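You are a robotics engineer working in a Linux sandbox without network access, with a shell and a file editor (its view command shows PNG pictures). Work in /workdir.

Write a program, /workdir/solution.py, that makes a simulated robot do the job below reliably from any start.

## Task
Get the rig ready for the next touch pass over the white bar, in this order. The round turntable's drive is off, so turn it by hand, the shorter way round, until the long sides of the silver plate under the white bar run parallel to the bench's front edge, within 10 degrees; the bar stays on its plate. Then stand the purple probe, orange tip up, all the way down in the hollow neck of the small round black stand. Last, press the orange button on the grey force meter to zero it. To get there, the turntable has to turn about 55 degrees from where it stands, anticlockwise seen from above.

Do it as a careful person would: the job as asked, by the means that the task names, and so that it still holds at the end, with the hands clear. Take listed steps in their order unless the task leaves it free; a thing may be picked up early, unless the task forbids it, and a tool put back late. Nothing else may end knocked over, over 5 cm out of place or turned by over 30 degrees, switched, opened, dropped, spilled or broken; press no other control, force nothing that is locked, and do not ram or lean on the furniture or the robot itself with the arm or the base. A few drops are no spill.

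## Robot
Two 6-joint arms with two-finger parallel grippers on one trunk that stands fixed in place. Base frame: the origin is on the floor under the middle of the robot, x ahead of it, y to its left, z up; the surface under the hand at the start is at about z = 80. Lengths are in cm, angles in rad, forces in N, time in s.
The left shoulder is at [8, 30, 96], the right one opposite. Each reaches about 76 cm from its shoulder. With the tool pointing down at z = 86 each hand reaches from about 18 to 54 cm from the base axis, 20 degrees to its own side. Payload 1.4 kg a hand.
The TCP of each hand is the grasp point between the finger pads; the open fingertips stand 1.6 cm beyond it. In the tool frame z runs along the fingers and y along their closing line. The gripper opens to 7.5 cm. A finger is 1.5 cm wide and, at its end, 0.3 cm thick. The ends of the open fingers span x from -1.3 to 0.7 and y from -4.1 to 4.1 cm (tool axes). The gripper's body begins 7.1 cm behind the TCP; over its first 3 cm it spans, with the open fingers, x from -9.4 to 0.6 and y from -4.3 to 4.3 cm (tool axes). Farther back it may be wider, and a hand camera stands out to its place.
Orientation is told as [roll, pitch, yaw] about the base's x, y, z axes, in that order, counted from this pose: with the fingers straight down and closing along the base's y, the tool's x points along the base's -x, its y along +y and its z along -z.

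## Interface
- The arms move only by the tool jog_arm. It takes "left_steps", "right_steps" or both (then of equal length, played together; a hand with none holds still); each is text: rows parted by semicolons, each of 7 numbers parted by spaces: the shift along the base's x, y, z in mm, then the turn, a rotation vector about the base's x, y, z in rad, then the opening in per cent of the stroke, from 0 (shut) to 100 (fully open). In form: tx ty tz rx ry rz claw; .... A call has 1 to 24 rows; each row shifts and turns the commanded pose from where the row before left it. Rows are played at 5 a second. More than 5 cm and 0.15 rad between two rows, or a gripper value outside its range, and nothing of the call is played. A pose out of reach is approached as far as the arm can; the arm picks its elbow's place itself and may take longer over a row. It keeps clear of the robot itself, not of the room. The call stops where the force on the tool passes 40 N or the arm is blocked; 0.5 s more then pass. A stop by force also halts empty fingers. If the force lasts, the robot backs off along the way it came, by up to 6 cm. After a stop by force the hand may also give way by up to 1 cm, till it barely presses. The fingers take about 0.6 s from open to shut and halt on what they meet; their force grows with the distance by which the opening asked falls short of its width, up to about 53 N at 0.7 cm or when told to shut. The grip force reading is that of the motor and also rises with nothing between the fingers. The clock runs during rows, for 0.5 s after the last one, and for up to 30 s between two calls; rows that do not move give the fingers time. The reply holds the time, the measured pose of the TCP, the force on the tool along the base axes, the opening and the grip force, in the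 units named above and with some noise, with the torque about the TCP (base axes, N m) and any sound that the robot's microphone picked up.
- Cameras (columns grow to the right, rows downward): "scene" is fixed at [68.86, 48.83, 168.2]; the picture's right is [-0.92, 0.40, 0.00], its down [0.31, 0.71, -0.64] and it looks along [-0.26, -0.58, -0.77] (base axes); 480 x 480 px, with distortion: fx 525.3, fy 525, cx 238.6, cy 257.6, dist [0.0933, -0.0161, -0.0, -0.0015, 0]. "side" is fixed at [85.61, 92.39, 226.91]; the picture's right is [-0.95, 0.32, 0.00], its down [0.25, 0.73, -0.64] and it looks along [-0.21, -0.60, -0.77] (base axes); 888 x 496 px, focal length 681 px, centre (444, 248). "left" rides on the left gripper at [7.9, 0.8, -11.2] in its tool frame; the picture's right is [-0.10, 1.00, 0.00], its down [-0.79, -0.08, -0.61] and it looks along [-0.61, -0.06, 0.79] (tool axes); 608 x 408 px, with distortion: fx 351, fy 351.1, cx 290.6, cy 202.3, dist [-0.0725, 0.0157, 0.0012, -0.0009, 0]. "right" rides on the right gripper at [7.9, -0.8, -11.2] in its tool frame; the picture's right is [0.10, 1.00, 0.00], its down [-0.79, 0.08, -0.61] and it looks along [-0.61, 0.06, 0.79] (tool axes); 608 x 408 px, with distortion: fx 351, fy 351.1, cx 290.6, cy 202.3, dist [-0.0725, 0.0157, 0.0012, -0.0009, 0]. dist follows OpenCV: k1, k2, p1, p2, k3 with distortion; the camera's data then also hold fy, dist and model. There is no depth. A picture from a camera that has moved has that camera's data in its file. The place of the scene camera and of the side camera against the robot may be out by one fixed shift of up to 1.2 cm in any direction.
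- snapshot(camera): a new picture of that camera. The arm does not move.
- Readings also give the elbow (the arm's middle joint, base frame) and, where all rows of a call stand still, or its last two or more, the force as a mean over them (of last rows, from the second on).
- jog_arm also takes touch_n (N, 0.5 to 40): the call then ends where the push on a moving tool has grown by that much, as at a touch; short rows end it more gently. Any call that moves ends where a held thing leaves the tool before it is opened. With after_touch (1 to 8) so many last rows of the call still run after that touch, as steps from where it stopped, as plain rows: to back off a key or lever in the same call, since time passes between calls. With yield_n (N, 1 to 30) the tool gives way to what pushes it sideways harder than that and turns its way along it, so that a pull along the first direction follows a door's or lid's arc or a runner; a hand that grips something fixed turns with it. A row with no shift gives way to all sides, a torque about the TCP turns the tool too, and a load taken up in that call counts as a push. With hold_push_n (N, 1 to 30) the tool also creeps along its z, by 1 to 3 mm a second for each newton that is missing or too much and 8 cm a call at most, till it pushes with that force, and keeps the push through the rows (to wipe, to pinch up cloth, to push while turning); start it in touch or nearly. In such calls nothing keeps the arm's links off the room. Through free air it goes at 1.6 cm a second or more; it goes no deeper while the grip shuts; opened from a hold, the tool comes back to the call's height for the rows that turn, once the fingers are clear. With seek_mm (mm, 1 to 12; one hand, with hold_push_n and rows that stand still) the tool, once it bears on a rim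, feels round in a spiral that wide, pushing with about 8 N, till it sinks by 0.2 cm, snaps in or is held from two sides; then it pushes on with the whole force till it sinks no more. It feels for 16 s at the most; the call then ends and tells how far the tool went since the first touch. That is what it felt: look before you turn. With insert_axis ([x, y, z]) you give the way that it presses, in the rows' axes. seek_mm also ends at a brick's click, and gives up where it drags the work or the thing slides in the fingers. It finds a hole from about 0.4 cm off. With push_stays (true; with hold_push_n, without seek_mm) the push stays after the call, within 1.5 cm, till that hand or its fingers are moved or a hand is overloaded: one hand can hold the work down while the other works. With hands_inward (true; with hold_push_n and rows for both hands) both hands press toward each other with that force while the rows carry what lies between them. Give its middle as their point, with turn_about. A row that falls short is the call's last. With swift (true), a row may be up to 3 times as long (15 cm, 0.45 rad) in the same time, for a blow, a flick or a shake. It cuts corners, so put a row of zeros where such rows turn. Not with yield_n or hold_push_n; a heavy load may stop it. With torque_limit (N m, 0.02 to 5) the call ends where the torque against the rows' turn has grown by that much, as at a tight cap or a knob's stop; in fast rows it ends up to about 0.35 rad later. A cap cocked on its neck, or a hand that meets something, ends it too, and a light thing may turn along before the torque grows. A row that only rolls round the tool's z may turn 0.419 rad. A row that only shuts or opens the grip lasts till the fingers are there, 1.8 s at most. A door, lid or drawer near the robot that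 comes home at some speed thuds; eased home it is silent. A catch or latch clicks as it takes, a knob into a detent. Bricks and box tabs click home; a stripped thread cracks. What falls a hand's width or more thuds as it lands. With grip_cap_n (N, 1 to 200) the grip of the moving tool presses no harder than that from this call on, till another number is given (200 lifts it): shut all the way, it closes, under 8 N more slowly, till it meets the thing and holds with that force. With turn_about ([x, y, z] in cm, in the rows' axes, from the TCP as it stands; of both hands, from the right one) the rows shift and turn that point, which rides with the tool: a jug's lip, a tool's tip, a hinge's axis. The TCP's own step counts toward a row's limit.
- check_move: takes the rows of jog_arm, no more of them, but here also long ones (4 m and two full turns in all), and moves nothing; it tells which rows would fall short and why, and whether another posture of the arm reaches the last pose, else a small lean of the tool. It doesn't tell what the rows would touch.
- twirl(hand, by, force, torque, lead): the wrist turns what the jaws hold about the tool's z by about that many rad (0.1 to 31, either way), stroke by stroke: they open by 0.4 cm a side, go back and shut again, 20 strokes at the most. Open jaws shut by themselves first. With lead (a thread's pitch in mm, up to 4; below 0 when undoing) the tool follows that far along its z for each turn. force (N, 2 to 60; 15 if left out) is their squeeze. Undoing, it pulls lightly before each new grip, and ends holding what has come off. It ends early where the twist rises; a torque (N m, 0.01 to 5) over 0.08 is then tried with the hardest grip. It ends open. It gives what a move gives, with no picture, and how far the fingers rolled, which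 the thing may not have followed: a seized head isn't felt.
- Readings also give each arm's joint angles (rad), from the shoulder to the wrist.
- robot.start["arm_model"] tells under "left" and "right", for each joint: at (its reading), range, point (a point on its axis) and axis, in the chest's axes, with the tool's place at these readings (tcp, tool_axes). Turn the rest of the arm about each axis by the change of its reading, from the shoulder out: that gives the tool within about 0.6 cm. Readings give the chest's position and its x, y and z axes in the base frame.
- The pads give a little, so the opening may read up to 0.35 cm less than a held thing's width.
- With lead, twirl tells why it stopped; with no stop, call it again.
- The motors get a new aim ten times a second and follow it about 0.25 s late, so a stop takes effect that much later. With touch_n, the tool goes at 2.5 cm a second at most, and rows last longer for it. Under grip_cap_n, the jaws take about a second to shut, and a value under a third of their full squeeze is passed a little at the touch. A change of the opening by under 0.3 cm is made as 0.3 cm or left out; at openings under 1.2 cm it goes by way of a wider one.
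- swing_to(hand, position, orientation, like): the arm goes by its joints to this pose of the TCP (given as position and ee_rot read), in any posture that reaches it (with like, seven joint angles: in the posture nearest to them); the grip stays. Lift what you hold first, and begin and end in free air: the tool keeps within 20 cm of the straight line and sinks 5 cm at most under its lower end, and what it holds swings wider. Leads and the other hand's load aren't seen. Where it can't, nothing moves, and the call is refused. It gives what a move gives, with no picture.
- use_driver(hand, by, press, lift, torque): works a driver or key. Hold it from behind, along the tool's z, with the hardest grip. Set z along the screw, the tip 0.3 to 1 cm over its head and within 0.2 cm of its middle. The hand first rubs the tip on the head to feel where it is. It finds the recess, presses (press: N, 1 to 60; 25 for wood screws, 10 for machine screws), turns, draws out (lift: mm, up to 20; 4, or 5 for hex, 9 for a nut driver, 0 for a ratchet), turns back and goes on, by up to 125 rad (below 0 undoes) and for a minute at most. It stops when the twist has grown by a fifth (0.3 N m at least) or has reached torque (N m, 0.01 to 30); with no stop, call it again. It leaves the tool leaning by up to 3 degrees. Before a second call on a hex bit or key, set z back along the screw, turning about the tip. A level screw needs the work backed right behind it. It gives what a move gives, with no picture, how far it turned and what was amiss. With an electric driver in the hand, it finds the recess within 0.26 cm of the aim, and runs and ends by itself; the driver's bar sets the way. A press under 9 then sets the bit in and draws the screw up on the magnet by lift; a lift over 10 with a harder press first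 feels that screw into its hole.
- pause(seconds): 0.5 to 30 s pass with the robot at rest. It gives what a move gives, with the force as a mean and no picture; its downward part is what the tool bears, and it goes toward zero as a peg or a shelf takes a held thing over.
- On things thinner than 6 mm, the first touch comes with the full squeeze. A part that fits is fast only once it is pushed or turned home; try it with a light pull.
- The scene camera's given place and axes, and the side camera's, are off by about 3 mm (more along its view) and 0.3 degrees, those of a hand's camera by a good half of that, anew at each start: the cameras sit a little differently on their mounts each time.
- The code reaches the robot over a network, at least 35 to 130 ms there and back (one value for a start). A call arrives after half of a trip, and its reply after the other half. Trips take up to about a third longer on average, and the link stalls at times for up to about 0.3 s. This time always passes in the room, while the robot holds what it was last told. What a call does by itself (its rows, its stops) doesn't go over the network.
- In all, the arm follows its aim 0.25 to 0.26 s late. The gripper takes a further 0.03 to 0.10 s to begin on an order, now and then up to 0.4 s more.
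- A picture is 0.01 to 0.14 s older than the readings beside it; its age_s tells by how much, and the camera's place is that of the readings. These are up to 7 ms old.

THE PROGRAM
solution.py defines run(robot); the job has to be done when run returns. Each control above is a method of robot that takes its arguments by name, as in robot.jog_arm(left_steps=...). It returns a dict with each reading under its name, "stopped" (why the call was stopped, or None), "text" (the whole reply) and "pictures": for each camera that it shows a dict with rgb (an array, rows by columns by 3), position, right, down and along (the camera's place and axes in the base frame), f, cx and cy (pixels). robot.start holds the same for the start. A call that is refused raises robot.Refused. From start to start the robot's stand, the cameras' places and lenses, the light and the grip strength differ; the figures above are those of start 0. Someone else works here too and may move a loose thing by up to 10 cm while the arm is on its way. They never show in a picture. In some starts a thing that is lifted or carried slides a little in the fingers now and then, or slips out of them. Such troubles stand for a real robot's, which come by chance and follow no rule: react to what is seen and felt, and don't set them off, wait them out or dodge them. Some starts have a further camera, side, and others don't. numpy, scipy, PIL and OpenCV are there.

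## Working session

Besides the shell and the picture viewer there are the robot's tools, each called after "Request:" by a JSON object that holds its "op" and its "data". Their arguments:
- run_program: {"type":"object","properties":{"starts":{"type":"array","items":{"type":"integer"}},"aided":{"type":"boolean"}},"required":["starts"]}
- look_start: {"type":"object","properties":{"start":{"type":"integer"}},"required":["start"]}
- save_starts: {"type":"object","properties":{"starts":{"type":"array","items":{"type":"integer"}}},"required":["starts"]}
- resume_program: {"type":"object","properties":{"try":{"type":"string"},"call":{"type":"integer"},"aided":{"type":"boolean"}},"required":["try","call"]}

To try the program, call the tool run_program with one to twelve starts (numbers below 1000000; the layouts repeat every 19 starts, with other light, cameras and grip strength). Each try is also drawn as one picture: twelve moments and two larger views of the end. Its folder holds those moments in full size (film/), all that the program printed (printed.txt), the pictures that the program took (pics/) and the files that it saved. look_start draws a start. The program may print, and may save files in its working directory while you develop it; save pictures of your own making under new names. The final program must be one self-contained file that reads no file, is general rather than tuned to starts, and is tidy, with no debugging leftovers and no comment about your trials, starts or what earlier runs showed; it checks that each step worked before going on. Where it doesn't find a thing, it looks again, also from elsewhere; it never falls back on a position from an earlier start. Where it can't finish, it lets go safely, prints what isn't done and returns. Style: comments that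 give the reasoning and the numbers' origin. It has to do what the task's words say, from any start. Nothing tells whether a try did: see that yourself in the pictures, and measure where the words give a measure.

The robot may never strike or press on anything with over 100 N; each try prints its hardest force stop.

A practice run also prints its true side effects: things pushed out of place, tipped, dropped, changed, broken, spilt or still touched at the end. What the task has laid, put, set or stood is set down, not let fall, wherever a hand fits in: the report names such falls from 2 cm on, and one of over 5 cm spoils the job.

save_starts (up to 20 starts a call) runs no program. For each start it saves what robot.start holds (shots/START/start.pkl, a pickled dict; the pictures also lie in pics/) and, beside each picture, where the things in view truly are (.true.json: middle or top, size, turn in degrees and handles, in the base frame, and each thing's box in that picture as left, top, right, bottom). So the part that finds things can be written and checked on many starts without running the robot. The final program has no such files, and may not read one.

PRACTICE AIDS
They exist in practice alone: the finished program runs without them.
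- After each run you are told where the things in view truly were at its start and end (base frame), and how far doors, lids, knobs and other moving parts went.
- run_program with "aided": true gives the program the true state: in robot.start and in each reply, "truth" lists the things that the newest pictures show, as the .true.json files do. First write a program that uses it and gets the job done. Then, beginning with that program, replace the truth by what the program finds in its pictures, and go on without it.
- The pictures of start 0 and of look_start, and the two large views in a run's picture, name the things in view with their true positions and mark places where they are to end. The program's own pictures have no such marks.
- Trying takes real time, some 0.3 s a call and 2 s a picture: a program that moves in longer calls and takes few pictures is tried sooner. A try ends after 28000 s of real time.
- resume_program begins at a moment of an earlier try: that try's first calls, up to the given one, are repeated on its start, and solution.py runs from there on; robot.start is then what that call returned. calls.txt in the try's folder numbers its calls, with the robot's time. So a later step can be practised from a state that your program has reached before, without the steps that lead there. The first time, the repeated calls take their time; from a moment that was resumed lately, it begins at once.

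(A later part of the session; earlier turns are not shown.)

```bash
        self.clicks += "click" in str(self.reading.get("heard", ""))
        return self.reading["stopped"]

    def view(self, camera):
        if camera not in self.pictures:
            self.pictures[camera] = self.robot.snapshot(camera=camera)["pictures"][camera]
        return View(self.pictures[camera], on_hand=camera not in self.fixed)


class Room:
    """Where things were last seen, and ways for the arms between them."""

    def __init__(self, robot):
        self.link = Link(robot)
        self.arms = [Arm(self.link, name) for name in ("left", "right")]
        self.parked = set()
        self.table = self.stand = None
        self.probe_stands = False

    def other(self, arm):
        return self.arms[1 - self.arms.index(arm)]

    def hand_view(self, arm):
        """The hand's picture, less what its fingers and the probe in them hide."""
        view, hand = self.link.view(arm.name), arm.pose
        hulls = [grid([-9.4, 1.2], [-5.5, 5.5], [-6.7, -9.5]).reshape(-1, 3)]
        half = arm.width / 2 + 0.1  # the pads give, so the opening reads small
        for side in (1, -1):
            # A finger's corners, as (x, z, thickness), from the tip to the root.
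            corners = ((0.75, 1.7, 0.3), (-1.3, 1.7, 0.3), (0.75, -4.5, 2.2), (0.75, -7.1, 2.4), (-9.4, -7.1, 2.4))
            hulls.append(np.array([(x, side * (half + y), z) for x, z, thick in corners for y in (0, thick)]))
        if arm.held is not None:
            arm.held = find_held_probe(view, hand, arm.held) or arm.held
            rings = (PROBE_RADIUS + 0.05) * toward(rad(np.arange(0, 360, 20))) + grid([0], [0], [0, PROBE_LENGTH])[0, 0, :, None]
            hulls.append(arm.held.at + rings.reshape(-1, 3) @ arm.held.axes.T)
        for points in hulls:
            view.hide(hand.at + points @ hand.axes.T)
        return view

    def fixed_look(self, finder):
        for camera in self.link.fixed:
            found = finder(self.link.view(camera))
            if found is not None:
                return found
        return None

    def locate(self, name, finder, spots, distance):
        """Ask the fixed cameras, again with the arms drawn back, then look with a free hand."""
        found = self.fixed_look(finder)
        free = [arm for arm in self.arms if arm.held is None]
        if found is None and not self.parked.issuperset(free):
            for arm in free:
                self.park(arm)
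            found = self.fixed_look(finder)
        for spot in spots:
            if found is not None:
                break
            for arm in sorted(free, key=lambda arm: length(spot - arm.base)):
                pose = self.vantage(arm, spot, distance)
                if pose is not None:
                    self.travel(arm, pose)
                    found = finder(self.hand_view(arm))
                    break
        if found is None:
            raise Failed(f"the {name} was not found")
        return found

    def vantage(self, arm, spot, distance):
        """The steepest pose that has the spot in the free part of the hand's picture."""
        sight = unit(np.array([-0.38, 0, 0.93]))  # in the tool frame, just past the fingertips
        for lean in rad(np.arange(10, 61, 5)):
            pose = placed(tool_axes(heading(spot - arm.base), lean), CAMERA + distance * sight, spot)
            if arm.ease(pose) > 0.1 and self.clearance(arm, arm.joints(pose)) > 1.5:
                return pose
        return None

    def clearance(self, arm, joints, floor=BENCH + STAND_TOP, opening=None, skip=0, alone=False):
        """The arm's least distance from things, leaving out its first `skip` balls.

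        On the way about, the floor is as high as the stand, which may have been moved.
        """
        balls = arm.spheres(joints, opening)[skip:]
        at, radii = balls[:, :3], balls[:, 3]
        gaps = [at[:, 2] - floor]

        def obstacle(sideways, top):
            gaps.append(np.hypot(np.maximum(sideways, 0), np.maximum(at[:, 2] - top, 0)))

        def post(middle, radius, top):
            obstacle(length(flat(at - middle)) - radius, top)

        if self.table is None:
            obstacle(58 - at[:, 0], DISC_TOP + RIDGE_TOP)  # the back of the bench is still unknown
        else:
            post(self.table.at, DISC_RADIUS, DISC_TOP)
            post(self.table.at - PLATE_SHIFT * self.table.axes[:, 1], np.hypot(*PLATE_HALF), DISC_TOP + RIDGE_TOP)
            # The meter and the controller flank the turntable; their knobs stand 8.5 cm high.
            offset = at - self.table.at
            obstacle(np.hypot(np.maximum(-21 - offset[:, 0], 0), np.maximum(20 - abs(offset[:, 1]), 0)), BENCH + 8.5)
        if self.stand is not None:
            post(self.stand.at, STAND_RADIUS, BENCH + BRIM_TOP)
            post(self.stand.at, NECK_RADIUS, BENCH + (WELL_FLOOR + PROBE_LENGTH if self.probe_stands else STAND_TOP))
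        other = self.other(arm)
        if not alone:
            others = other.spheres(other.joints(other.pose))
            gaps.append(np.min(length(at[:, None] - others[:, :3]) - others[:, 3], 1))
        return np.min(np.array(gaps) - radii)

    def travel(self, arm, goal):
        """Go by the joints, raising the shoulder at both ends as far as the room needs."""
        if self.other(arm).held is None and self.other(arm) not in self.parked:
            self.park(self.other(arm))
        self.swing(arm, goal)
        self.parked.discard(arm)

    def swing(self, arm, goal):
        first, last = arm.joints(arm.pose), arm.joints(goal)
        needed = min(2.0, self.clearance(arm, first) - 0.3, self.clearance(arm, last) - 0.3)
        for lift in (0, 0.1, 0.2, 0.35, 0.5, 0.7):
            raised = lift * np.eye(6)[1]
            stops = [first, first - raised, last - raised, last] if lift else [first, last]
            path = [joints for a, b in zip(stops, stops[1:]) for joints in joint_steps(arm, a, b)]
            if all(self.clearance(arm, joints) >= needed for joints in path):
                arm.follow([arm.chain(joints)[0] for joints in path])
                if length(arm.pose.at - goal.at) > 4:
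                    raise Failed(f"the {arm.name} arm was stopped on its way")
                return
        raise Failed(f"there is no clear way for the {arm.name} arm")

    def park(self, arm):
        """Up and out beside the shoulder, clear of the bench and of the other arm."""
        if arm not in self.parked:
            self.swing(arm, Pose(np.array([34, 43 * arm.side, 98.0]), tool_axes(rad(25) * arm.side, rad(15))))
            self.parked.add(arm)


def joint_steps(arm, first, last):
    """Evenly spaced joint values whose rows stay within 5 cm and 0.15 rad, with room to spare."""
    for count in itertools.count(1):
        path = np.linspace(first, last, count + 1)
        poses = [arm.chain(joints)[0] for joints in path]
        if all(length(b.at - a.at) < 3.5 and length(turn_between(a.axes, b.axes)) < 0.13
               for a, b in zip(poses, poses[1:])):
            return list(path[1:])


E
cat > p7_turn.py <<'E'
# ---------------------------------------------------------------- step 1: the turntable
# The frame sits right under the disc, so the rim can't be pinched. Shut fingers
# drag the bare half of the disc instead, and never come near the plate or the bar.

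TOLD_TURN = rad(55)
DRAG_RADIUS = 8.0  # 2.4 cm inside the rim


def plate_heading(table):
    return heading(table.axes[:, 0])


def locate_table(room):
    spots = [np.array([78, y, DISC_TOP + 2]) for y in (5, -15, 25)]
    return room.locate("turntable", find_table, spots, 34)


def turn_table(room):
    room.table = locate_table(room)
    # The task's "about 55 degrees" checks the measured edge, and stands in where it is hidden.
    goal = plate_heading(room.table) + TOLD_TURN
    edge = room.fixed_look(find_front_edge)
    if edge is not None and abs(wrap(edge - goal, np.pi)) < rad(10):
        goal = edge
    push = 2.2  # at this reach the arm presses with about 1.2 N for each cm
    for stroke in range(6):
        error = wrap(goal - plate_heading(room.table), np.pi)
        if abs(error) < rad(3 + stroke):  # well inside the 10 degrees allowed
            return
        push = drag_disc(room, goal, push)
        room.table = room.fixed_look(lambda view: find_table_again(view, room.table)) or locate_table(room)
    error = wrap(goal - plate_heading(room.table), np.pi)
    if abs(error) > rad(9):
        raise Failed(f"the plate is still {np.degrees(abs(error)):.0f} degrees off")


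def plan_drag(room, angle):
    """The arm, its axes and the place on the disc to start from, as a heading from the middle."""
    table, options = room.table, []
    starts = heading(table.axes[:, 1]) + span(rad(41), rad(5))
    for arm, start, lean in itertools.product(room.arms, starts, rad(np.arange(45, 81, 5))):
        tips = table.at + DRAG_RADIUS * toward(start + np.linspace(0, 1.15 * angle, 3))
        axes = tool_axes(heading(tips[1] - arm.base), lean)
        ease = arm.ease(*(placed(axes, FINGERTIP, tip + z * Z) for tip in tips for z in (-2, 4)))
        # A stroke across the arm's line is the surest: pressing then can't turn the disc.
        skew = abs(wrap(start + angle / 2 - heading(arm.base - table.at)))
        options.append((min(ease, 0.3) - 0.15 * skew - 0.1 * lean, ease, arm, axes, start))
    for _, ease, arm, axes, start in sorted(options, key=lambda option: -option[0]):
        pose = placed(axes, FINGERTIP, table.at + DRAG_RADIUS * toward(start) + 2 * Z)
        if ease > 0 and room.clearance(arm, arm.joints(pose), BENCH, 0, skip=2, alone=True) > 0.5:
            return arm, axes, start
    raise Failed("the turntable is out of reach")


def drag_disc(room, goal, push):
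    """One touch of the disc. Returns how hard the next one should press."""
    arm, axes, start = plan_drag(room, wrap(goal - plate_heading(room.table), np.pi))
    table = room.table
    lookout = room.vantage(arm, table.at + 2 * Z, 32)
    if lookout is not None:
        room.travel(arm, lookout)
    arm.grip(0)
    if lookout is not None:
        table = find_table_near(room.hand_view(arm), table) or table

    def on_disc(phase, height):
        return placed(axes, FINGERTIP, flat(table.at + DRAG_RADIUS * toward(phase)) + height * Z)

    # Seen from the hand the disc seems tilted, so take its height at the very spot.
    top = table.at[2] - DRAG_RADIUS * toward(start) @ table.axes[:, 2]
    room.travel(arm, on_disc(start, top + 7))
    arm.settle(on_disc(start, top + 3), 0.6, 2)
    excess = arm.lower(on_disc(start, top), push, 3.5, 0.7)
    for _ in range(5):
        before = plate_heading(room.table)
        error = wrap(goal - before, np.pi)
        tip = arm.pose.at + arm.pose.axes @ FINGERTIP
        phases = heading(tip - table.at) + np.linspace(0, error, int(abs(error) / rad(6)) + 2)[1:]
        path = [on_disc(phase, tip[2]) for phase in phases]
        if abs(error) < rad(2) or arm.ease(*path) < -0.05 or abs(wrap(phases[0] - heading(room.table.axes[:, 1]))) > rad(55):
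            break
        played = arm.follow(path)
        seen = room.fixed_look(lambda view: find_table_again(view, room.table))
        if seen is None or not played:
            break
        room.table = seen
        # The soft arm takes up the first 2 cm (15 degrees); past that, the finger is slipping.
        if abs(error) - abs(wrap(plate_heading(seen) - before, np.pi)) > rad(25):
            push = min(push + 1.5, 7)
            break
    arm.shift(-excess + 1.5 * Z, 1.0)
    arm.shift(6 * Z - 3 * unit(flat(axes[:, 2])))
    return push


E
cat > p8_probe.py <<'E'
# ---------------------------------------------------------------- step 2: the probe
# The probe is taken from its tip's side with the fingers leaning some 35 degrees.
# Held upright, the hand then leans down to it and the camera looks along it from
# above, so one picture holds both the butt and the stand's mouth.

OPENING = 4.0  # 1.2 cm of room on either side of the probe
HOVER, CLOSE = np.array([2.5, 0, -10.5]), np.array([0.8, 0, -3.4])  # drawn back so, the whole probe shows
Grasp = namedtuple("Grasp", "arm held lay")  # lay: where to put it down for a better grip, or None


def bench_spots(room):
    """Places on the free strip of the bench in front of the instruments."""
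    return [flat(room.table.at) + np.array([-34, y, BENCH]) for y in (11, -11, 0, 22, -22, 36, -36)]


def held_pose(lean, sense=1, grip=GRIP_POINT):
    """The probe in the tool frame when it and the fingertips both rest on the bench."""
    along = sense * np.array([np.cos(lean), 0, -np.sin(lean)])
    down = np.array([np.sin(lean), 0, np.cos(lean)])
    return Pose(FINGERTIP - PROBE_RADIUS * down - grip * along, axes_along(along, down))


def hand_for(held, probe):
    """The hand's pose that has the held probe at the given pose."""
    axes = probe.axes @ held.axes.T
    return placed(axes, held.at, probe.at)


def lying(probe):
    """The same pose, turned about its length so that its x points down like that of a held one."""
    return Pose(probe.at, axes_along(probe.axes[:, 2], -Z))


def upright(stand, bearing, height):
    """The probe on the stand's axis, with its butt so far over the mouth."""
    return Pose(stand.at + (STAND_TOP + height) * stand.axes[:, 2], axes_along(stand.axes[:, 2], toward(bearing)))


def backed(pose, by):
    return shifted(pose, pose.axes @ by)


def pick_ease(room, arm, held, probe):
    """How comfortably the arm reaches a lying probe with that grip; below 0 it can't."""
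    pose = hand_for(held, lying(probe))
    ease = arm.ease(pose, backed(pose, HOVER), shifted(pose, 8 * Z))
    if ease > 0 and room.clearance(arm, arm.joints(pose), -np.inf, OPENING, alone=True) < 0:
        return -0.01
    return ease


def plan_insertion(room, arm, held):
    """The best (ease, bearing of the hand, pose to see the whole stand from)."""
    options = []
    for bearing, side in itertools.product(rad(np.arange(-180, 180, 10)), (1, -1)):
        low, high = (hand_for(held, upright(room.stand, bearing, z)) for z in (WELL_FLOOR - STAND_TOP, 4))
        lookout = shifted(high, -4 * toward(bearing) + 6 * side * toward(bearing + np.pi / 2))
        options.append((arm.ease(low, high, lookout), bearing, lookout, low))
    for ease, bearing, lookout, low in sorted(options, key=lambda option: -option[0]):
        if ease < 0 or room.clearance(arm, arm.joints(shifted(low, 6 * Z)), BENCH, 1.6, alone=True) > 1:
            return ease, bearing, lookout
    return -1, None, None


def plan_grasp(room, probe):
    """A grip that goes straight on to the stand, else one that lays the probe better first."""
    grips = [(arm, held_pose(rad(lean)), 0.004 * abs(lean - 35)) for arm in room.arms for lean in (28, 35, 42)]
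    limits = [min(plan_insertion(room, arm, held)[0], 0.35) for arm, held, _ in grips]

    def direct(pose):
        return max(((min(pick_ease(room, arm, held, pose), limit) - cost, arm, held)
                    for (arm, held, cost), limit in zip(grips, limits)), key=lambda option: option[0])

    ease, arm, held = direct(probe)
    if ease > 0.04:
        return Grasp(arm, held, None)
    if max(limits) <= 0.04:
        raise Failed("the stand is out of reach")
    lays = [Pose(spot + PROBE_RADIUS * Z - PROBE_LENGTH / 2 * toward(angle), axes_along(toward(angle), -Z))
            for spot in bench_spots(room)[:5] if length(flat(spot - room.stand.at)) > 14
            for angle in rad(np.arange(0, 360, 30))]
    worth = [direct(lay)[0] for lay in lays]
    options = []
    for arm, lean, sense, grip in itertools.product(room.arms, (5, 20, 35, 50), (1, -1), (GRIP_POINT, 4.0)):
        held = held_pose(rad(lean), sense, grip)
        ease = pick_ease(room, arm, held, probe)
        for lay, gain in zip(lays, worth) if ease > 0.04 else ():
            both = min(ease, pick_ease(room, arm, held, lay))
            if both > 0.04:
                options.append((min(both, 0.25) + gain + 0.05 * grip - 0.003 * length(lay.at - probe.at), Grasp(arm, held, lay)))
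    if not options:
        raise Failed("the probe is out of reach")
    return max(options, key=lambda option: option[0])[1]


def pick_up(room):
    """Takes the probe; returns the grasp that holds it."""
    probe = None
    for _ in range(5):
        probe = probe or room.locate("probe", find_lying_probe, bench_spots(room), 28)
        grasp = plan_grasp(room, probe)
        arm = grasp.arm
        room.travel(arm, backed(hand_for(grasp.held, lying(probe)), HOVER))
        arm.grip(OPENING)
        before, probe = probe, find_lying_probe(room.hand_view(arm))
        # It may have been moved meanwhile; the cameras themselves differ by up to 3 cm.
        if probe is None or length(probe.at - before.at) > 4 or probe.axes[:, 2] @ before.axes[:, 2] < np.cos(rad(15)):
            continue
        arm.settle(backed(hand_for(grasp.held, lying(probe)), CLOSE), 0.5, 2)
        before, probe = probe, find_lying_probe(room.hand_view(arm))
        if probe is not None and length(probe.at - before.at) < 2:
            goal = hand_for(grasp.held, lying(probe))
            arm.settle(shifted(goal, 1.5 * Z), 0.3, 3)
            excess = arm.lower(goal, 0.5, 0.4, 0.5)
            arm.shift(-excess / 2)
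            arm.grip(0)
            if 1.1 < arm.width < 1.9:
                arm.held = grasp.held
                arm.shift(8 * Z, 1.5)
                return grasp
            arm.grip(OPENING)
        arm.shift(8 * Z)
        probe = None
    raise Failed("the probe could not be gripped")


def lay_down(room, arm, lay=None):
    """Set the held probe down on the bench, by default where that is easiest, and let go."""
    if lay is None:
        lays = [Pose(spot + PROBE_RADIUS * Z - PROBE_LENGTH / 2 * toward(angle), axes_along(toward(angle), -Z))
                for spot in bench_spots(room)[:5] if length(flat(spot - room.stand.at)) > 14
                for angle in rad(np.arange(120, 241, 30))]
        lay = max(lays, key=lambda lay: arm.ease(hand_for(arm.held, lay), shifted(hand_for(arm.held, lay), 8 * Z)))
    goal = hand_for(arm.held, lay)
    room.travel(arm, shifted(goal, 8 * Z))
    arm.settle(shifted(goal, 3 * Z), 0.6, 2)
    arm.shift(-arm.lower(goal, 0.7, 3, 0.5) / 2)
    arm.held = None
    arm.grip(OPENING)
    arm.shift(8 * Z)


def approach_stand(room, arm):
    """Bring the probe beside the stand and see it from there. Returns the hand's bearing, or None."""
    room.hand_view(arm)  # for how the probe really sits
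    for _ in range(5):
        ease, bearing, lookout = plan_insertion(room, arm, arm.held)
        # With under 4.5 cm standing out of the fingers, it would have to drop into the neck.
        if ease < 0.02 or length(arm.held.at - FINGERTIP) < 4.5:
            return None
        room.travel(arm, lookout)
        seen = find_stand(room.hand_view(arm))
        still = seen is not None and length(flat(seen.at - room.stand.at)) < 3.5
        room.stand = seen or room.locate("stand", find_stand, bench_spots(room), 28)
        if still:
            return bearing
    raise Failed("the holding hand does not see the stand")


def insert(room, arm, bearing):
    """Lower the probe into the neck and let go. Tells whether it went in."""
    def over(height):
        return hand_for(arm.held, upright(room.stand, bearing, height))

    def depth():
        return STAND_TOP - relative(room.stand, compose(arm.pose, arm.held)).at[2]

    # The neck is only 0.2 cm wider than the probe all round, so look again on the way down.
    for height in (3.0, 1.2):
        arm.settle(over(height), 0.25, 4)
        seen = find_mouth(room.hand_view(arm), room.stand)
        if seen is None:
            arm.shift((4 - height) * Z)
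            return False
        room.stand = seen
    axis = room.stand.axes[:, 2]
    excess = arm.lower(over(0), 1.0, 1.0, 0.3, axis, exact=0.1)
    if depth() > 0.7:
        excess = arm.lower(over(WELL_FLOOR - STAND_TOP), 1.0, 1.5, 0.7, axis)
    # Stuck higher up, it would fall more than 1.5 cm or topple.
    if depth() < STAND_TOP - WELL_FLOOR - 1.5:
        arm.shift(-excess + (depth() + 4) * axis, 1.0)
        return False
    arm.shift(-0.7 * excess)
    arm.held, room.probe_stands = None, True
    arm.grip(OPENING + 0.5)
    arm.shift(-5.5 * toward(bearing) + 1.5 * Z, 1.5)
    arm.shift(3 * Z)
    return True


def probe_is_home(room, view):
    """Whether the picture shows the probe upright and on the floor of the neck."""
    stand = room.stand
    if view.on_hand:
        stand = best_fit(view, stand_shape, [stand], 0.8, 0.3, [1, 1, 0.5, rad(1), rad(1), rad(1)]) or stand
    probe = find_standing_probe(view, stand)
    if probe is None:
        return None
    probe = relative(stand, probe)
    return bool(probe.at[2] < WELL_FLOOR + 1.0 and probe.axes[2, 2] > np.cos(rad(12)))


def stand_probe(room):
    trouble = "the probe would not go into the stand"
    for attempt in range(8):
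        try:
            room.stand = room.locate("stand", find_stand, bench_spots(room), 28)
            grasp = pick_up(room)
            arm = grasp.arm
            for _ in range(0 if grasp.lay else 4):
                bearing = approach_stand(room, arm)
                if bearing is None or insert(room, arm, bearing):
                    break
            if arm.held is not None:
                lay_down(room, arm, grasp.lay)
            elif probe_is_home(room, room.hand_view(arm)) or room.fixed_look(lambda view: probe_is_home(room, view)):
                return
            room.probe_stands = False
        except Slipped as slip:
            trouble = str(slip)
    raise Failed(trouble)


E
cat > p9_run.py <<'E'
# ---------------------------------------------------------------- step 3: the meter

def plan_press(room, button):
    """The arm and the steepest axes that reach the button, the hand clear of the standing probe."""
    options = []
    for arm, lean, skew in itertools.product(room.arms, rad(np.arange(35, 66, 5)), span(rad(31), rad(15))):
        axes = tool_axes(heading(button.at - arm.base) + skew, lean)
        pose = placed(axes, FINGERTIP, button.at)
        ease = arm.ease(shifted(pose, -2 * Z), shifted(pose, 7 * Z), backed(pose, HOVER))
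        if ease > 0.02 and room.clearance(arm, arm.joints(shifted(pose, 5 * Z)), BENCH, 0, alone=True) > 1.5:
            options.append((min(ease, 0.35) - 0.5 * lean - 0.1 * abs(skew), arm, axes))
    if not options:
        raise Failed("the orange button is out of reach")
    return max(options, key=lambda option: option[0])[1:]


def zero_meter(room):
    spots = [flat(room.table.at) + np.array([-14, y, BUTTON_TOP]) for y in (-30, -42, -20, 30)]
    for _ in range(4):
        button = room.locate("orange button", find_button, spots, 26)
        arm, axes = plan_press(room, button)
        room.travel(arm, backed(placed(axes, FINGERTIP, button.at), HOVER))
        arm.grip(0)
        # Its neighbours are 4.4 cm away: press only what the hand has seen from close by.
        button = find_button_near(room.hand_view(arm), button)
        if button is None:
            continue
        arm.settle(backed(placed(axes, FINGERTIP, button.at), CLOSE), 0.5, 2)
        button = find_button_near(room.hand_view(arm), button)
        clicks = room.link.clicks
        if button is not None:
            goal = placed(axes, FINGERTIP, button.at)
            arm.settle(shifted(goal, 1.5 * Z), 0.25, 3)
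            excess = arm.lower(goal, 2.5, 1.5, 0.5, until=lambda: room.link.clicks > clicks)
            if room.link.clicks > clicks:
                arm.shift(-0.8 * Z)  # it clicks two thirds down its travel; about 3 N more take it home
                excess = excess - 0.8 * Z
            arm.shift(-excess + 1.5 * Z, 1.0)
        arm.shift(6 * Z)
        if room.link.clicks > clicks:
            return
    raise Failed("the orange button did not click")


# ---------------------------------------------------------------- the job

def run(robot):
    room = Room(robot)
    steps = [("turn the turntable", turn_table), ("stand the probe", stand_probe), ("zero the meter", zero_meter)]
    for index, (_, step) in enumerate(steps):
        try:
            step(room)
        except (Failed, robot.Refused) as reason:
            # The steps have to come in order, so the later ones stay undone too.
            print(f"Not done: {', '.join(name for name, _ in steps[index:])} ({reason}).")
            break
    else:
        print("Done: plate parallel to the front edge, probe in its stand, meter zeroed.")
    for arm in room.arms:
        try:
            if arm.held is not None:
                lay_down(room, arm)
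            room.park(arm)
        except (Failed, robot.Refused) as reason:
            print(f"The {arm.name} hand could not be drawn back ({reason}).")
E
cat > harness.py <<'E'


# ======== DEV HARNESS ========
import pickle as _pk, time as _tm, traceback as _tb, sys as _sys
np.set_printoptions(precision=2, suppress=True, linewidth=200)
_LOG = open('log.txt', 'w'); _S = dict(n=0, truth=None, pic=None, fits=[])
def _say(*a): print(*a, file=_LOG, flush=True)
def _tr():
    t = {x['name']: x for x in (_S['truth'] or [])}; o = ''
    if 'turntable' in t: o += ' ang %.1f' % t['turntable']['now']
    if 'touch probe' in t and 'rubber tip' in t:
        c = np.array(t['touch probe']['centre']); d = unit(np.array(t['rubber tip']['centre']) - c); o += ' butt %s tilt %s dir %.0f' % (c - 6.4 * d, t['touch probe']['tilt'], np.degrees(heading(d)))
    if 'probe stand' in t: o += ' stand %s' % t['probe stand']['centre'][:2]
    if 'tare button' in t and t['tare button']['now'] > .01: o += ' BTN %.2f' % t['tare button']['now']
    return o
_jog = Link.jog
def _jog2(self, hand, rows):
    r = _jog(self, hand, rows); d = self.reading; _S['truth'] = d.get('truth'); _S['n'] += 1
    tot = np.sum([[float(v) for v in x.split()] for x in rows], 0)
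    st = [f.name for f in _tb.extract_stack()[:-1] if f.name not in ('follow', 'line', 'shift', '_jog2')][-2:]
    _say('%3d t%.0f %s %-22s n%-2d d%s -> %s F%s w%.2f%s%s%s' % (_S['n'], d['t'], hand[0], '.'.join(st), len(rows), tot[:3] / 10, d[hand + '_position'], d[hand + '_contact_force'], d[hand + '_width'], _tr(), ' HEARD ' + str(d['heard']) if 'heard' in d else '', ' STOP ' + r if r else ''))
    return r
Link.jog = _jog2
_view = Link.view
def _view2(self, camera):
    new = camera not in self.pictures; v = _view(self, camera); _S['n'] += new
    v.tag = '%03d_%s' % (_S['n'], camera)
    _pk.dump(dict(pic=self.pictures[camera], cam=camera, read={k: x for k, x in self.reading.items() if k not in ('pictures', 'text')}), open('s%s.pkl' % v.tag, 'wb'))
    return v
Link.view = _view2
_fit = View.fit
def _fit2(self, shape, guess, slack, reach):
    m = _fit(self, shape, guess, slack, reach); _S['fits'].append((shape.__name__, m)); return m
View.fit = _fit2
_ALL = []
def _wrap(name):
    f = globals()[name]
    def g(view, *a):
        _S['fits'] = []; t = _tm.time(); r = f(view, *a); fits = sorted(_S['fits'], key=lambda x: -x[1].hits)
        d = r if not isinstance(r, Pose) else '%s z%s x%.1f' % (r.at, r.axes[:, 2], np.degrees(heading(r.axes[:, 0])))
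        _say('    %s %s: %s [%s] %.1fs' % (name, view.tag, d, ' '.join('%d/%d' % (m.hits, m.seen) for _, m in fits[:3]), _tm.time() - t))
        _ALL.append(dict(name=name, tag=view.tag, args=[tuple(x) for x in a], clear=np.packbits(view.clear), ok=r is not None, best=(fits[0][0], tuple(fits[0][1].pose), fits[0][1][1:]) if fits else None)); _pk.dump(_ALL, open('fits.pkl', 'wb'))
        return r
    globals()[name] = g
for _n in [n for n in list(globals()) if n.startswith('find_')]: _wrap(_n)
_run = run
def run(robot):
    _S['truth'] = robot.start.get('truth')
    _run(robot)
E
cat > mk.sh <<'E'
#!/bin/bash
# mk.sh [dev|extra files]: builds solution.py; with arguments those files are appended (development only)
cd /workdir/src; cat p[0-9]*.py "$@" > ../solution.py; python -m py_compile ../solution.py && rm -rf ../__pycache__ && wc -l ../solution.py
E
chmod +x mk.sh; ./mk.sh harness.py; cd ../dev; cat > u5.py <<'E'
from L import *
for i in range(19):
    s,T=start(i); print(i,[None if (e:=find_front_edge(View(s['pictures'][n]))) is None else round(float(deg(e)),1) for n in ('scene','side')],end='; ')
class R: start=start(0)[0]
for off in ([0,0],[-5,10],[0,5],[-5,5]):
    room=Room(R); o=np.array([*off,0.]); room.table=Pose(np.array([80,0,91.])+o,about(2,rad(35))); room.stand=Pose(np.array([50,-10,80.])+o,np.eye(3))
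    t=time.time(); arm,axes,st=plan_drag(room,rad(55)); print('\n',off,arm.name,deg(st),deg(heading(axes[:,2])),deg(np.arccos(-axes[2,2])),time.time()-t)
    v=room.vantage(arm,room.table.at+2*Z,32); print(v.at,deg(np.arccos(-v.axes[2,2])))
    for psi in (180,0,300):
        t=time.time(); g=plan_grasp(room,Pose(np.array([43,10,80.8])+o-7*toward(rad(psi)),axes_along(toward(rad(psi)),Z))); print(psi,g.arm.name,g.held.axes[:,2],g.lay and (g.lay.at,g.lay.axes[:,2]),plan_insertion(room,g.arm,g.held)[:2],time.time()-t)
    room.probe_stands=True; arm,axes=plan_press(room,Pose(np.array([67.5,-31.3,85.6])+o,np.eye(3))); print(arm.name,deg(heading(axes[:,2])),deg(np.arccos(-axes[2,2])))
E
python u5.py
```

```text
1268 ../solution.py
0 [89.5, 90.5]; 1 [90.5, 89.5]; 2 [90.0, 88.5]; 3 [90.0, 89.5]; 4 [90.0, 90.5]; 5 [89.5, 90.0]; 6 [90.0, 90.0]; 7 [91.0, 90.5]; 8 [89.5, 90.0]; 9 [90.0, 90.0]; 10 [90.0, 90.5]; 11 [90.0, 90.0]; 12 [90.5, 90.0]; 13 [90.5, 90.0]; 14 [90.0, 90.0]; 15 [90.0, 90.0]; 16 [90.5, 90.0]; 17 [89.0, 90.0]; 18 [91.0, 90.0]; 
 [0, 0] left 130.0 -22.478692522508016 75.0 0.13111329078674316
[ 63.78   6.58 100.12] 54.99999999999999
180 right [ 0.82  0.   -0.57] None (np.float64(0.3708881292466826), np.float64(1.5707963267948966)) 0.27597761154174805
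0 left [-0.94 -0.    0.34] (array([46. , 18. , 80.8]), array([-0., -1.,  0.])) (np.float64(-0.2526510625670111), np.float64(-1.2217304763960306)) 0.45403385162353516
300 left [-0.94 -0.    0.34] (array([46. , 18. , 80.8]), array([-0., -1.,  0.])) (np.float64(-0.2526510625670111), np.float64(-1.2217304763960306)) 0.40270328521728516
right -1.2109499596423061 45.0

 [-5, 10] left 135.0 -16.513865615003812 54.99999999999999 0.12947702407836914
[ 59.63  14.45 103.05] 45.0
180 left [ 0.82  0.   -0.57] None (np.float64(0.4212435423148231), np.float64(0.5235987755982988)) 0.2348029613494873
0 left [-1.   -0.    0.09] (array([41. , 14. , 80.8]), array([0., 1., 0.])) (np.float64(-0.08147706994807069), np.float64(-1.3962634015954636)) 0.41938066482543945
300 left [-1.   -0.    0.09] (array([41. , 14. , 80.8]), array([0., 1., 0.])) (np.float64(-0.08147706994807069), np.float64(-1.3962634015954636)) 0.43096470832824707
right 8.753782395441931 35.0

 [0, 5] left 135.0 -19.269591544009835 70.0 0.12923026084899902
[ 64.07  10.38 101.62] 50.0
180 right [ 0.74  0.   -0.67] None (np.float64(0.2643099584027253), np.float64(-0.6981317007977318)) 0.23546075820922852
0 left [-1.   -0.    0.09] (array([49.5 , 22.06, 80.8 ]), array([-0.5 , -0.87,  0.  ])) (np.float64(0.1538775461415931), np.float64(0.17453292519943295)) 0.42801570892333984
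300 left [-1.   -0.    0.09] (array([49.5 , 22.06, 80.8 ]), array([-0.5 , -0.87,  0.  ])) (np.float64(0.1538775461415931), np.float64(0.17453292519943295)) 0.40131330490112305
right 3.442913240356577 45.0

 [-5, 5] left 130.0 -20.10495605541532 54.99999999999999 0.12888216972351074
[ 59.96  10.45 103.05] 45.0
180 left [ 0.82  0.   -0.57] None (np.float64(0.33990095663844566), np.float64(-1.9198621771937625)) 0.23971867561340332
0 left [-1.   -0.    0.09] (array([41. , 23. , 80.8]), array([-0., -1.,  0.])) (np.float64(0.022885836295119644), np.float64(-1.5707963267948966)) 0.44393348693847656
300 right [ 0.74  0.   -0.67] None (np.float64(0.42797167201270314), np.float64(1.7453292519943295)) 0.23424458503723145
right 3.7467630942133505 35.0
```

Request:
{"op": "run_program", "data": {"starts": [0], "aided": true}}

```text
start 0: the program ran to its end; ended at 124 s after 112 calls; force stops 0; side effects: none; picture: runs/012_start0/film.png
truly, at the start (base frame, cm): turntable middle [80.2, -0.3, 90.9], turned to 35.0 degrees (shut 0.0, open 90.0); touch probe middle [43.6, 10.0, 80.8], turned -90.0 degrees; probe stand well top [50.0, -10.0, 80.8], turned -90.0 degrees; tare button middle [67.5, -31.3, 85.2], slid to -0.0 (shut 0.0, open 0.4); rubber tip middle [37.1, 10.0, 80.8], turned -90.0 degrees; probe stand middle [50.0, -10.0, 82.7], turned -90.0 degrees; minus jog button middle [64.2, 31.3, 85.6], slid to -0.0 (shut 0.0, open 0.4); log button middle [63.7, -33.5, 85.2], slid to -0.0 (shut 0.0, open 0.4); plus jog button middle [64.2, 27.3, 85.6], slid to -0.0 (shut 0.0, open 0.4); sweep button middle [64.2, 35.7, 85.6], slid to -0.0 (shut 0.0, open 0.4); home button middle [64.2, 39.7, 85.6], slid to -0.0 (shut 0.0, open 0.4); meter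 switch middle [66.3, -26.7, 85.7], turned to 60.0 degrees (shut 0.0, open 60.0); go button middle [64.2, 43.7, 85.6], slid to -0.0 (shut 0.0, open 0.4); clear button middle [67.5, -35.7, 85.2], slid to -0.0 (shut 0.0, open 0.4); unit dial middle [66.3, -40.3, 85.7], turned to -40.0 degrees (shut -40.0, open 40.0); stop knob middle [69.3, 24.9, 87.9], slid to 0.0 (shut 0.0, open 0.8)
truly, at the end (base frame, cm): turntable middle [80.4, 0.0, 90.9], turned to 90.4 degrees (shut 0.0, open 90.0); touch probe middle [50.1, -9.8, 87.2], turned -179.0 degrees; probe stand well top [50.0, -9.9, 80.8], turned -90.0 degrees; tare button middle [67.5, -31.3, 85.2], slid to -0.0 (shut 0.0, open 0.4); go button middle [64.2, 43.7, 85.6], slid to -0.0 (shut 0.0, open 0.4); home button middle [64.2, 39.7, 85.6], slid to -0.0 (shut 0.0, open 0.4); sweep button middle [64.2, 35.7, 85.6], slid to -0.0 (shut 0.0, open 0.4); log button middle [63.7, -33.5, 85.2], slid to -0.0 (shut 0.0, open 0.4); minus jog button middle [64.2, 31.3, 85.6], slid to -0.0 (shut 0.0, open 0.4); unit dial middle [66.3, -40.3, 85.7], turned to -40.0 degrees (shut -40.0, open 40.0); 20 g test weight middle [64.0, -51.3, 81.9], turned -90.0 degrees; plus jog button middle [64.2, 27.3, 85.6], slid to -0.0 (shut 0.0, open 0.4); 50 g test weight middle [64.0, -54.1, 82.2], turned -90.0 degrees; clear button middle [67.5, -35.7, 85.2], slid to -0.0 (shut 0.0, open 0.4); rubber tip middle [50.1, -9.8, 93.7], turned -179.0 degrees; 100 g test weight middle [64.0, -57.5, 82.6], turned -90.0 degrees
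truly, parts that move: turntable turns from 0 (shut) to 90 (open) degrees: 35 at the start, 32.6 to 90.8 on the way, 90.4 at the end; tare button slides from 0 (shut) to 4 (open) mm: -0 at the start, -0 to 4 on the way, -0 at the end; minus jog button slides from 0 (shut) to 4 (open) mm: -0 at the start, -0 to -0 on the way, -0 at the end; log button slides from 0 (shut) to 4 (open) mm: -0 at the start, -0 to -0 on the way, -0 at the end; plus jog button slides from 0 (shut) to 4 (open) mm: -0 at the start, -0 to -0 on the way, -0 at the end; sweep button slides from 0 (shut) to 4 (open) mm: -0 at the start, -0 to -0 on the way, -0 at the end; home button slides from 0 (shut) to 4 (open) mm: -0 at the start, -0 to -0 on the way, -0 at the end; meter switch turns from 0 (shut) to 60 (open) degrees: 60 at the start, 60 to 60 on the way, 60 at the end
Done: plate parallel to the front edge, probe in its stand, meter zeroed.
```

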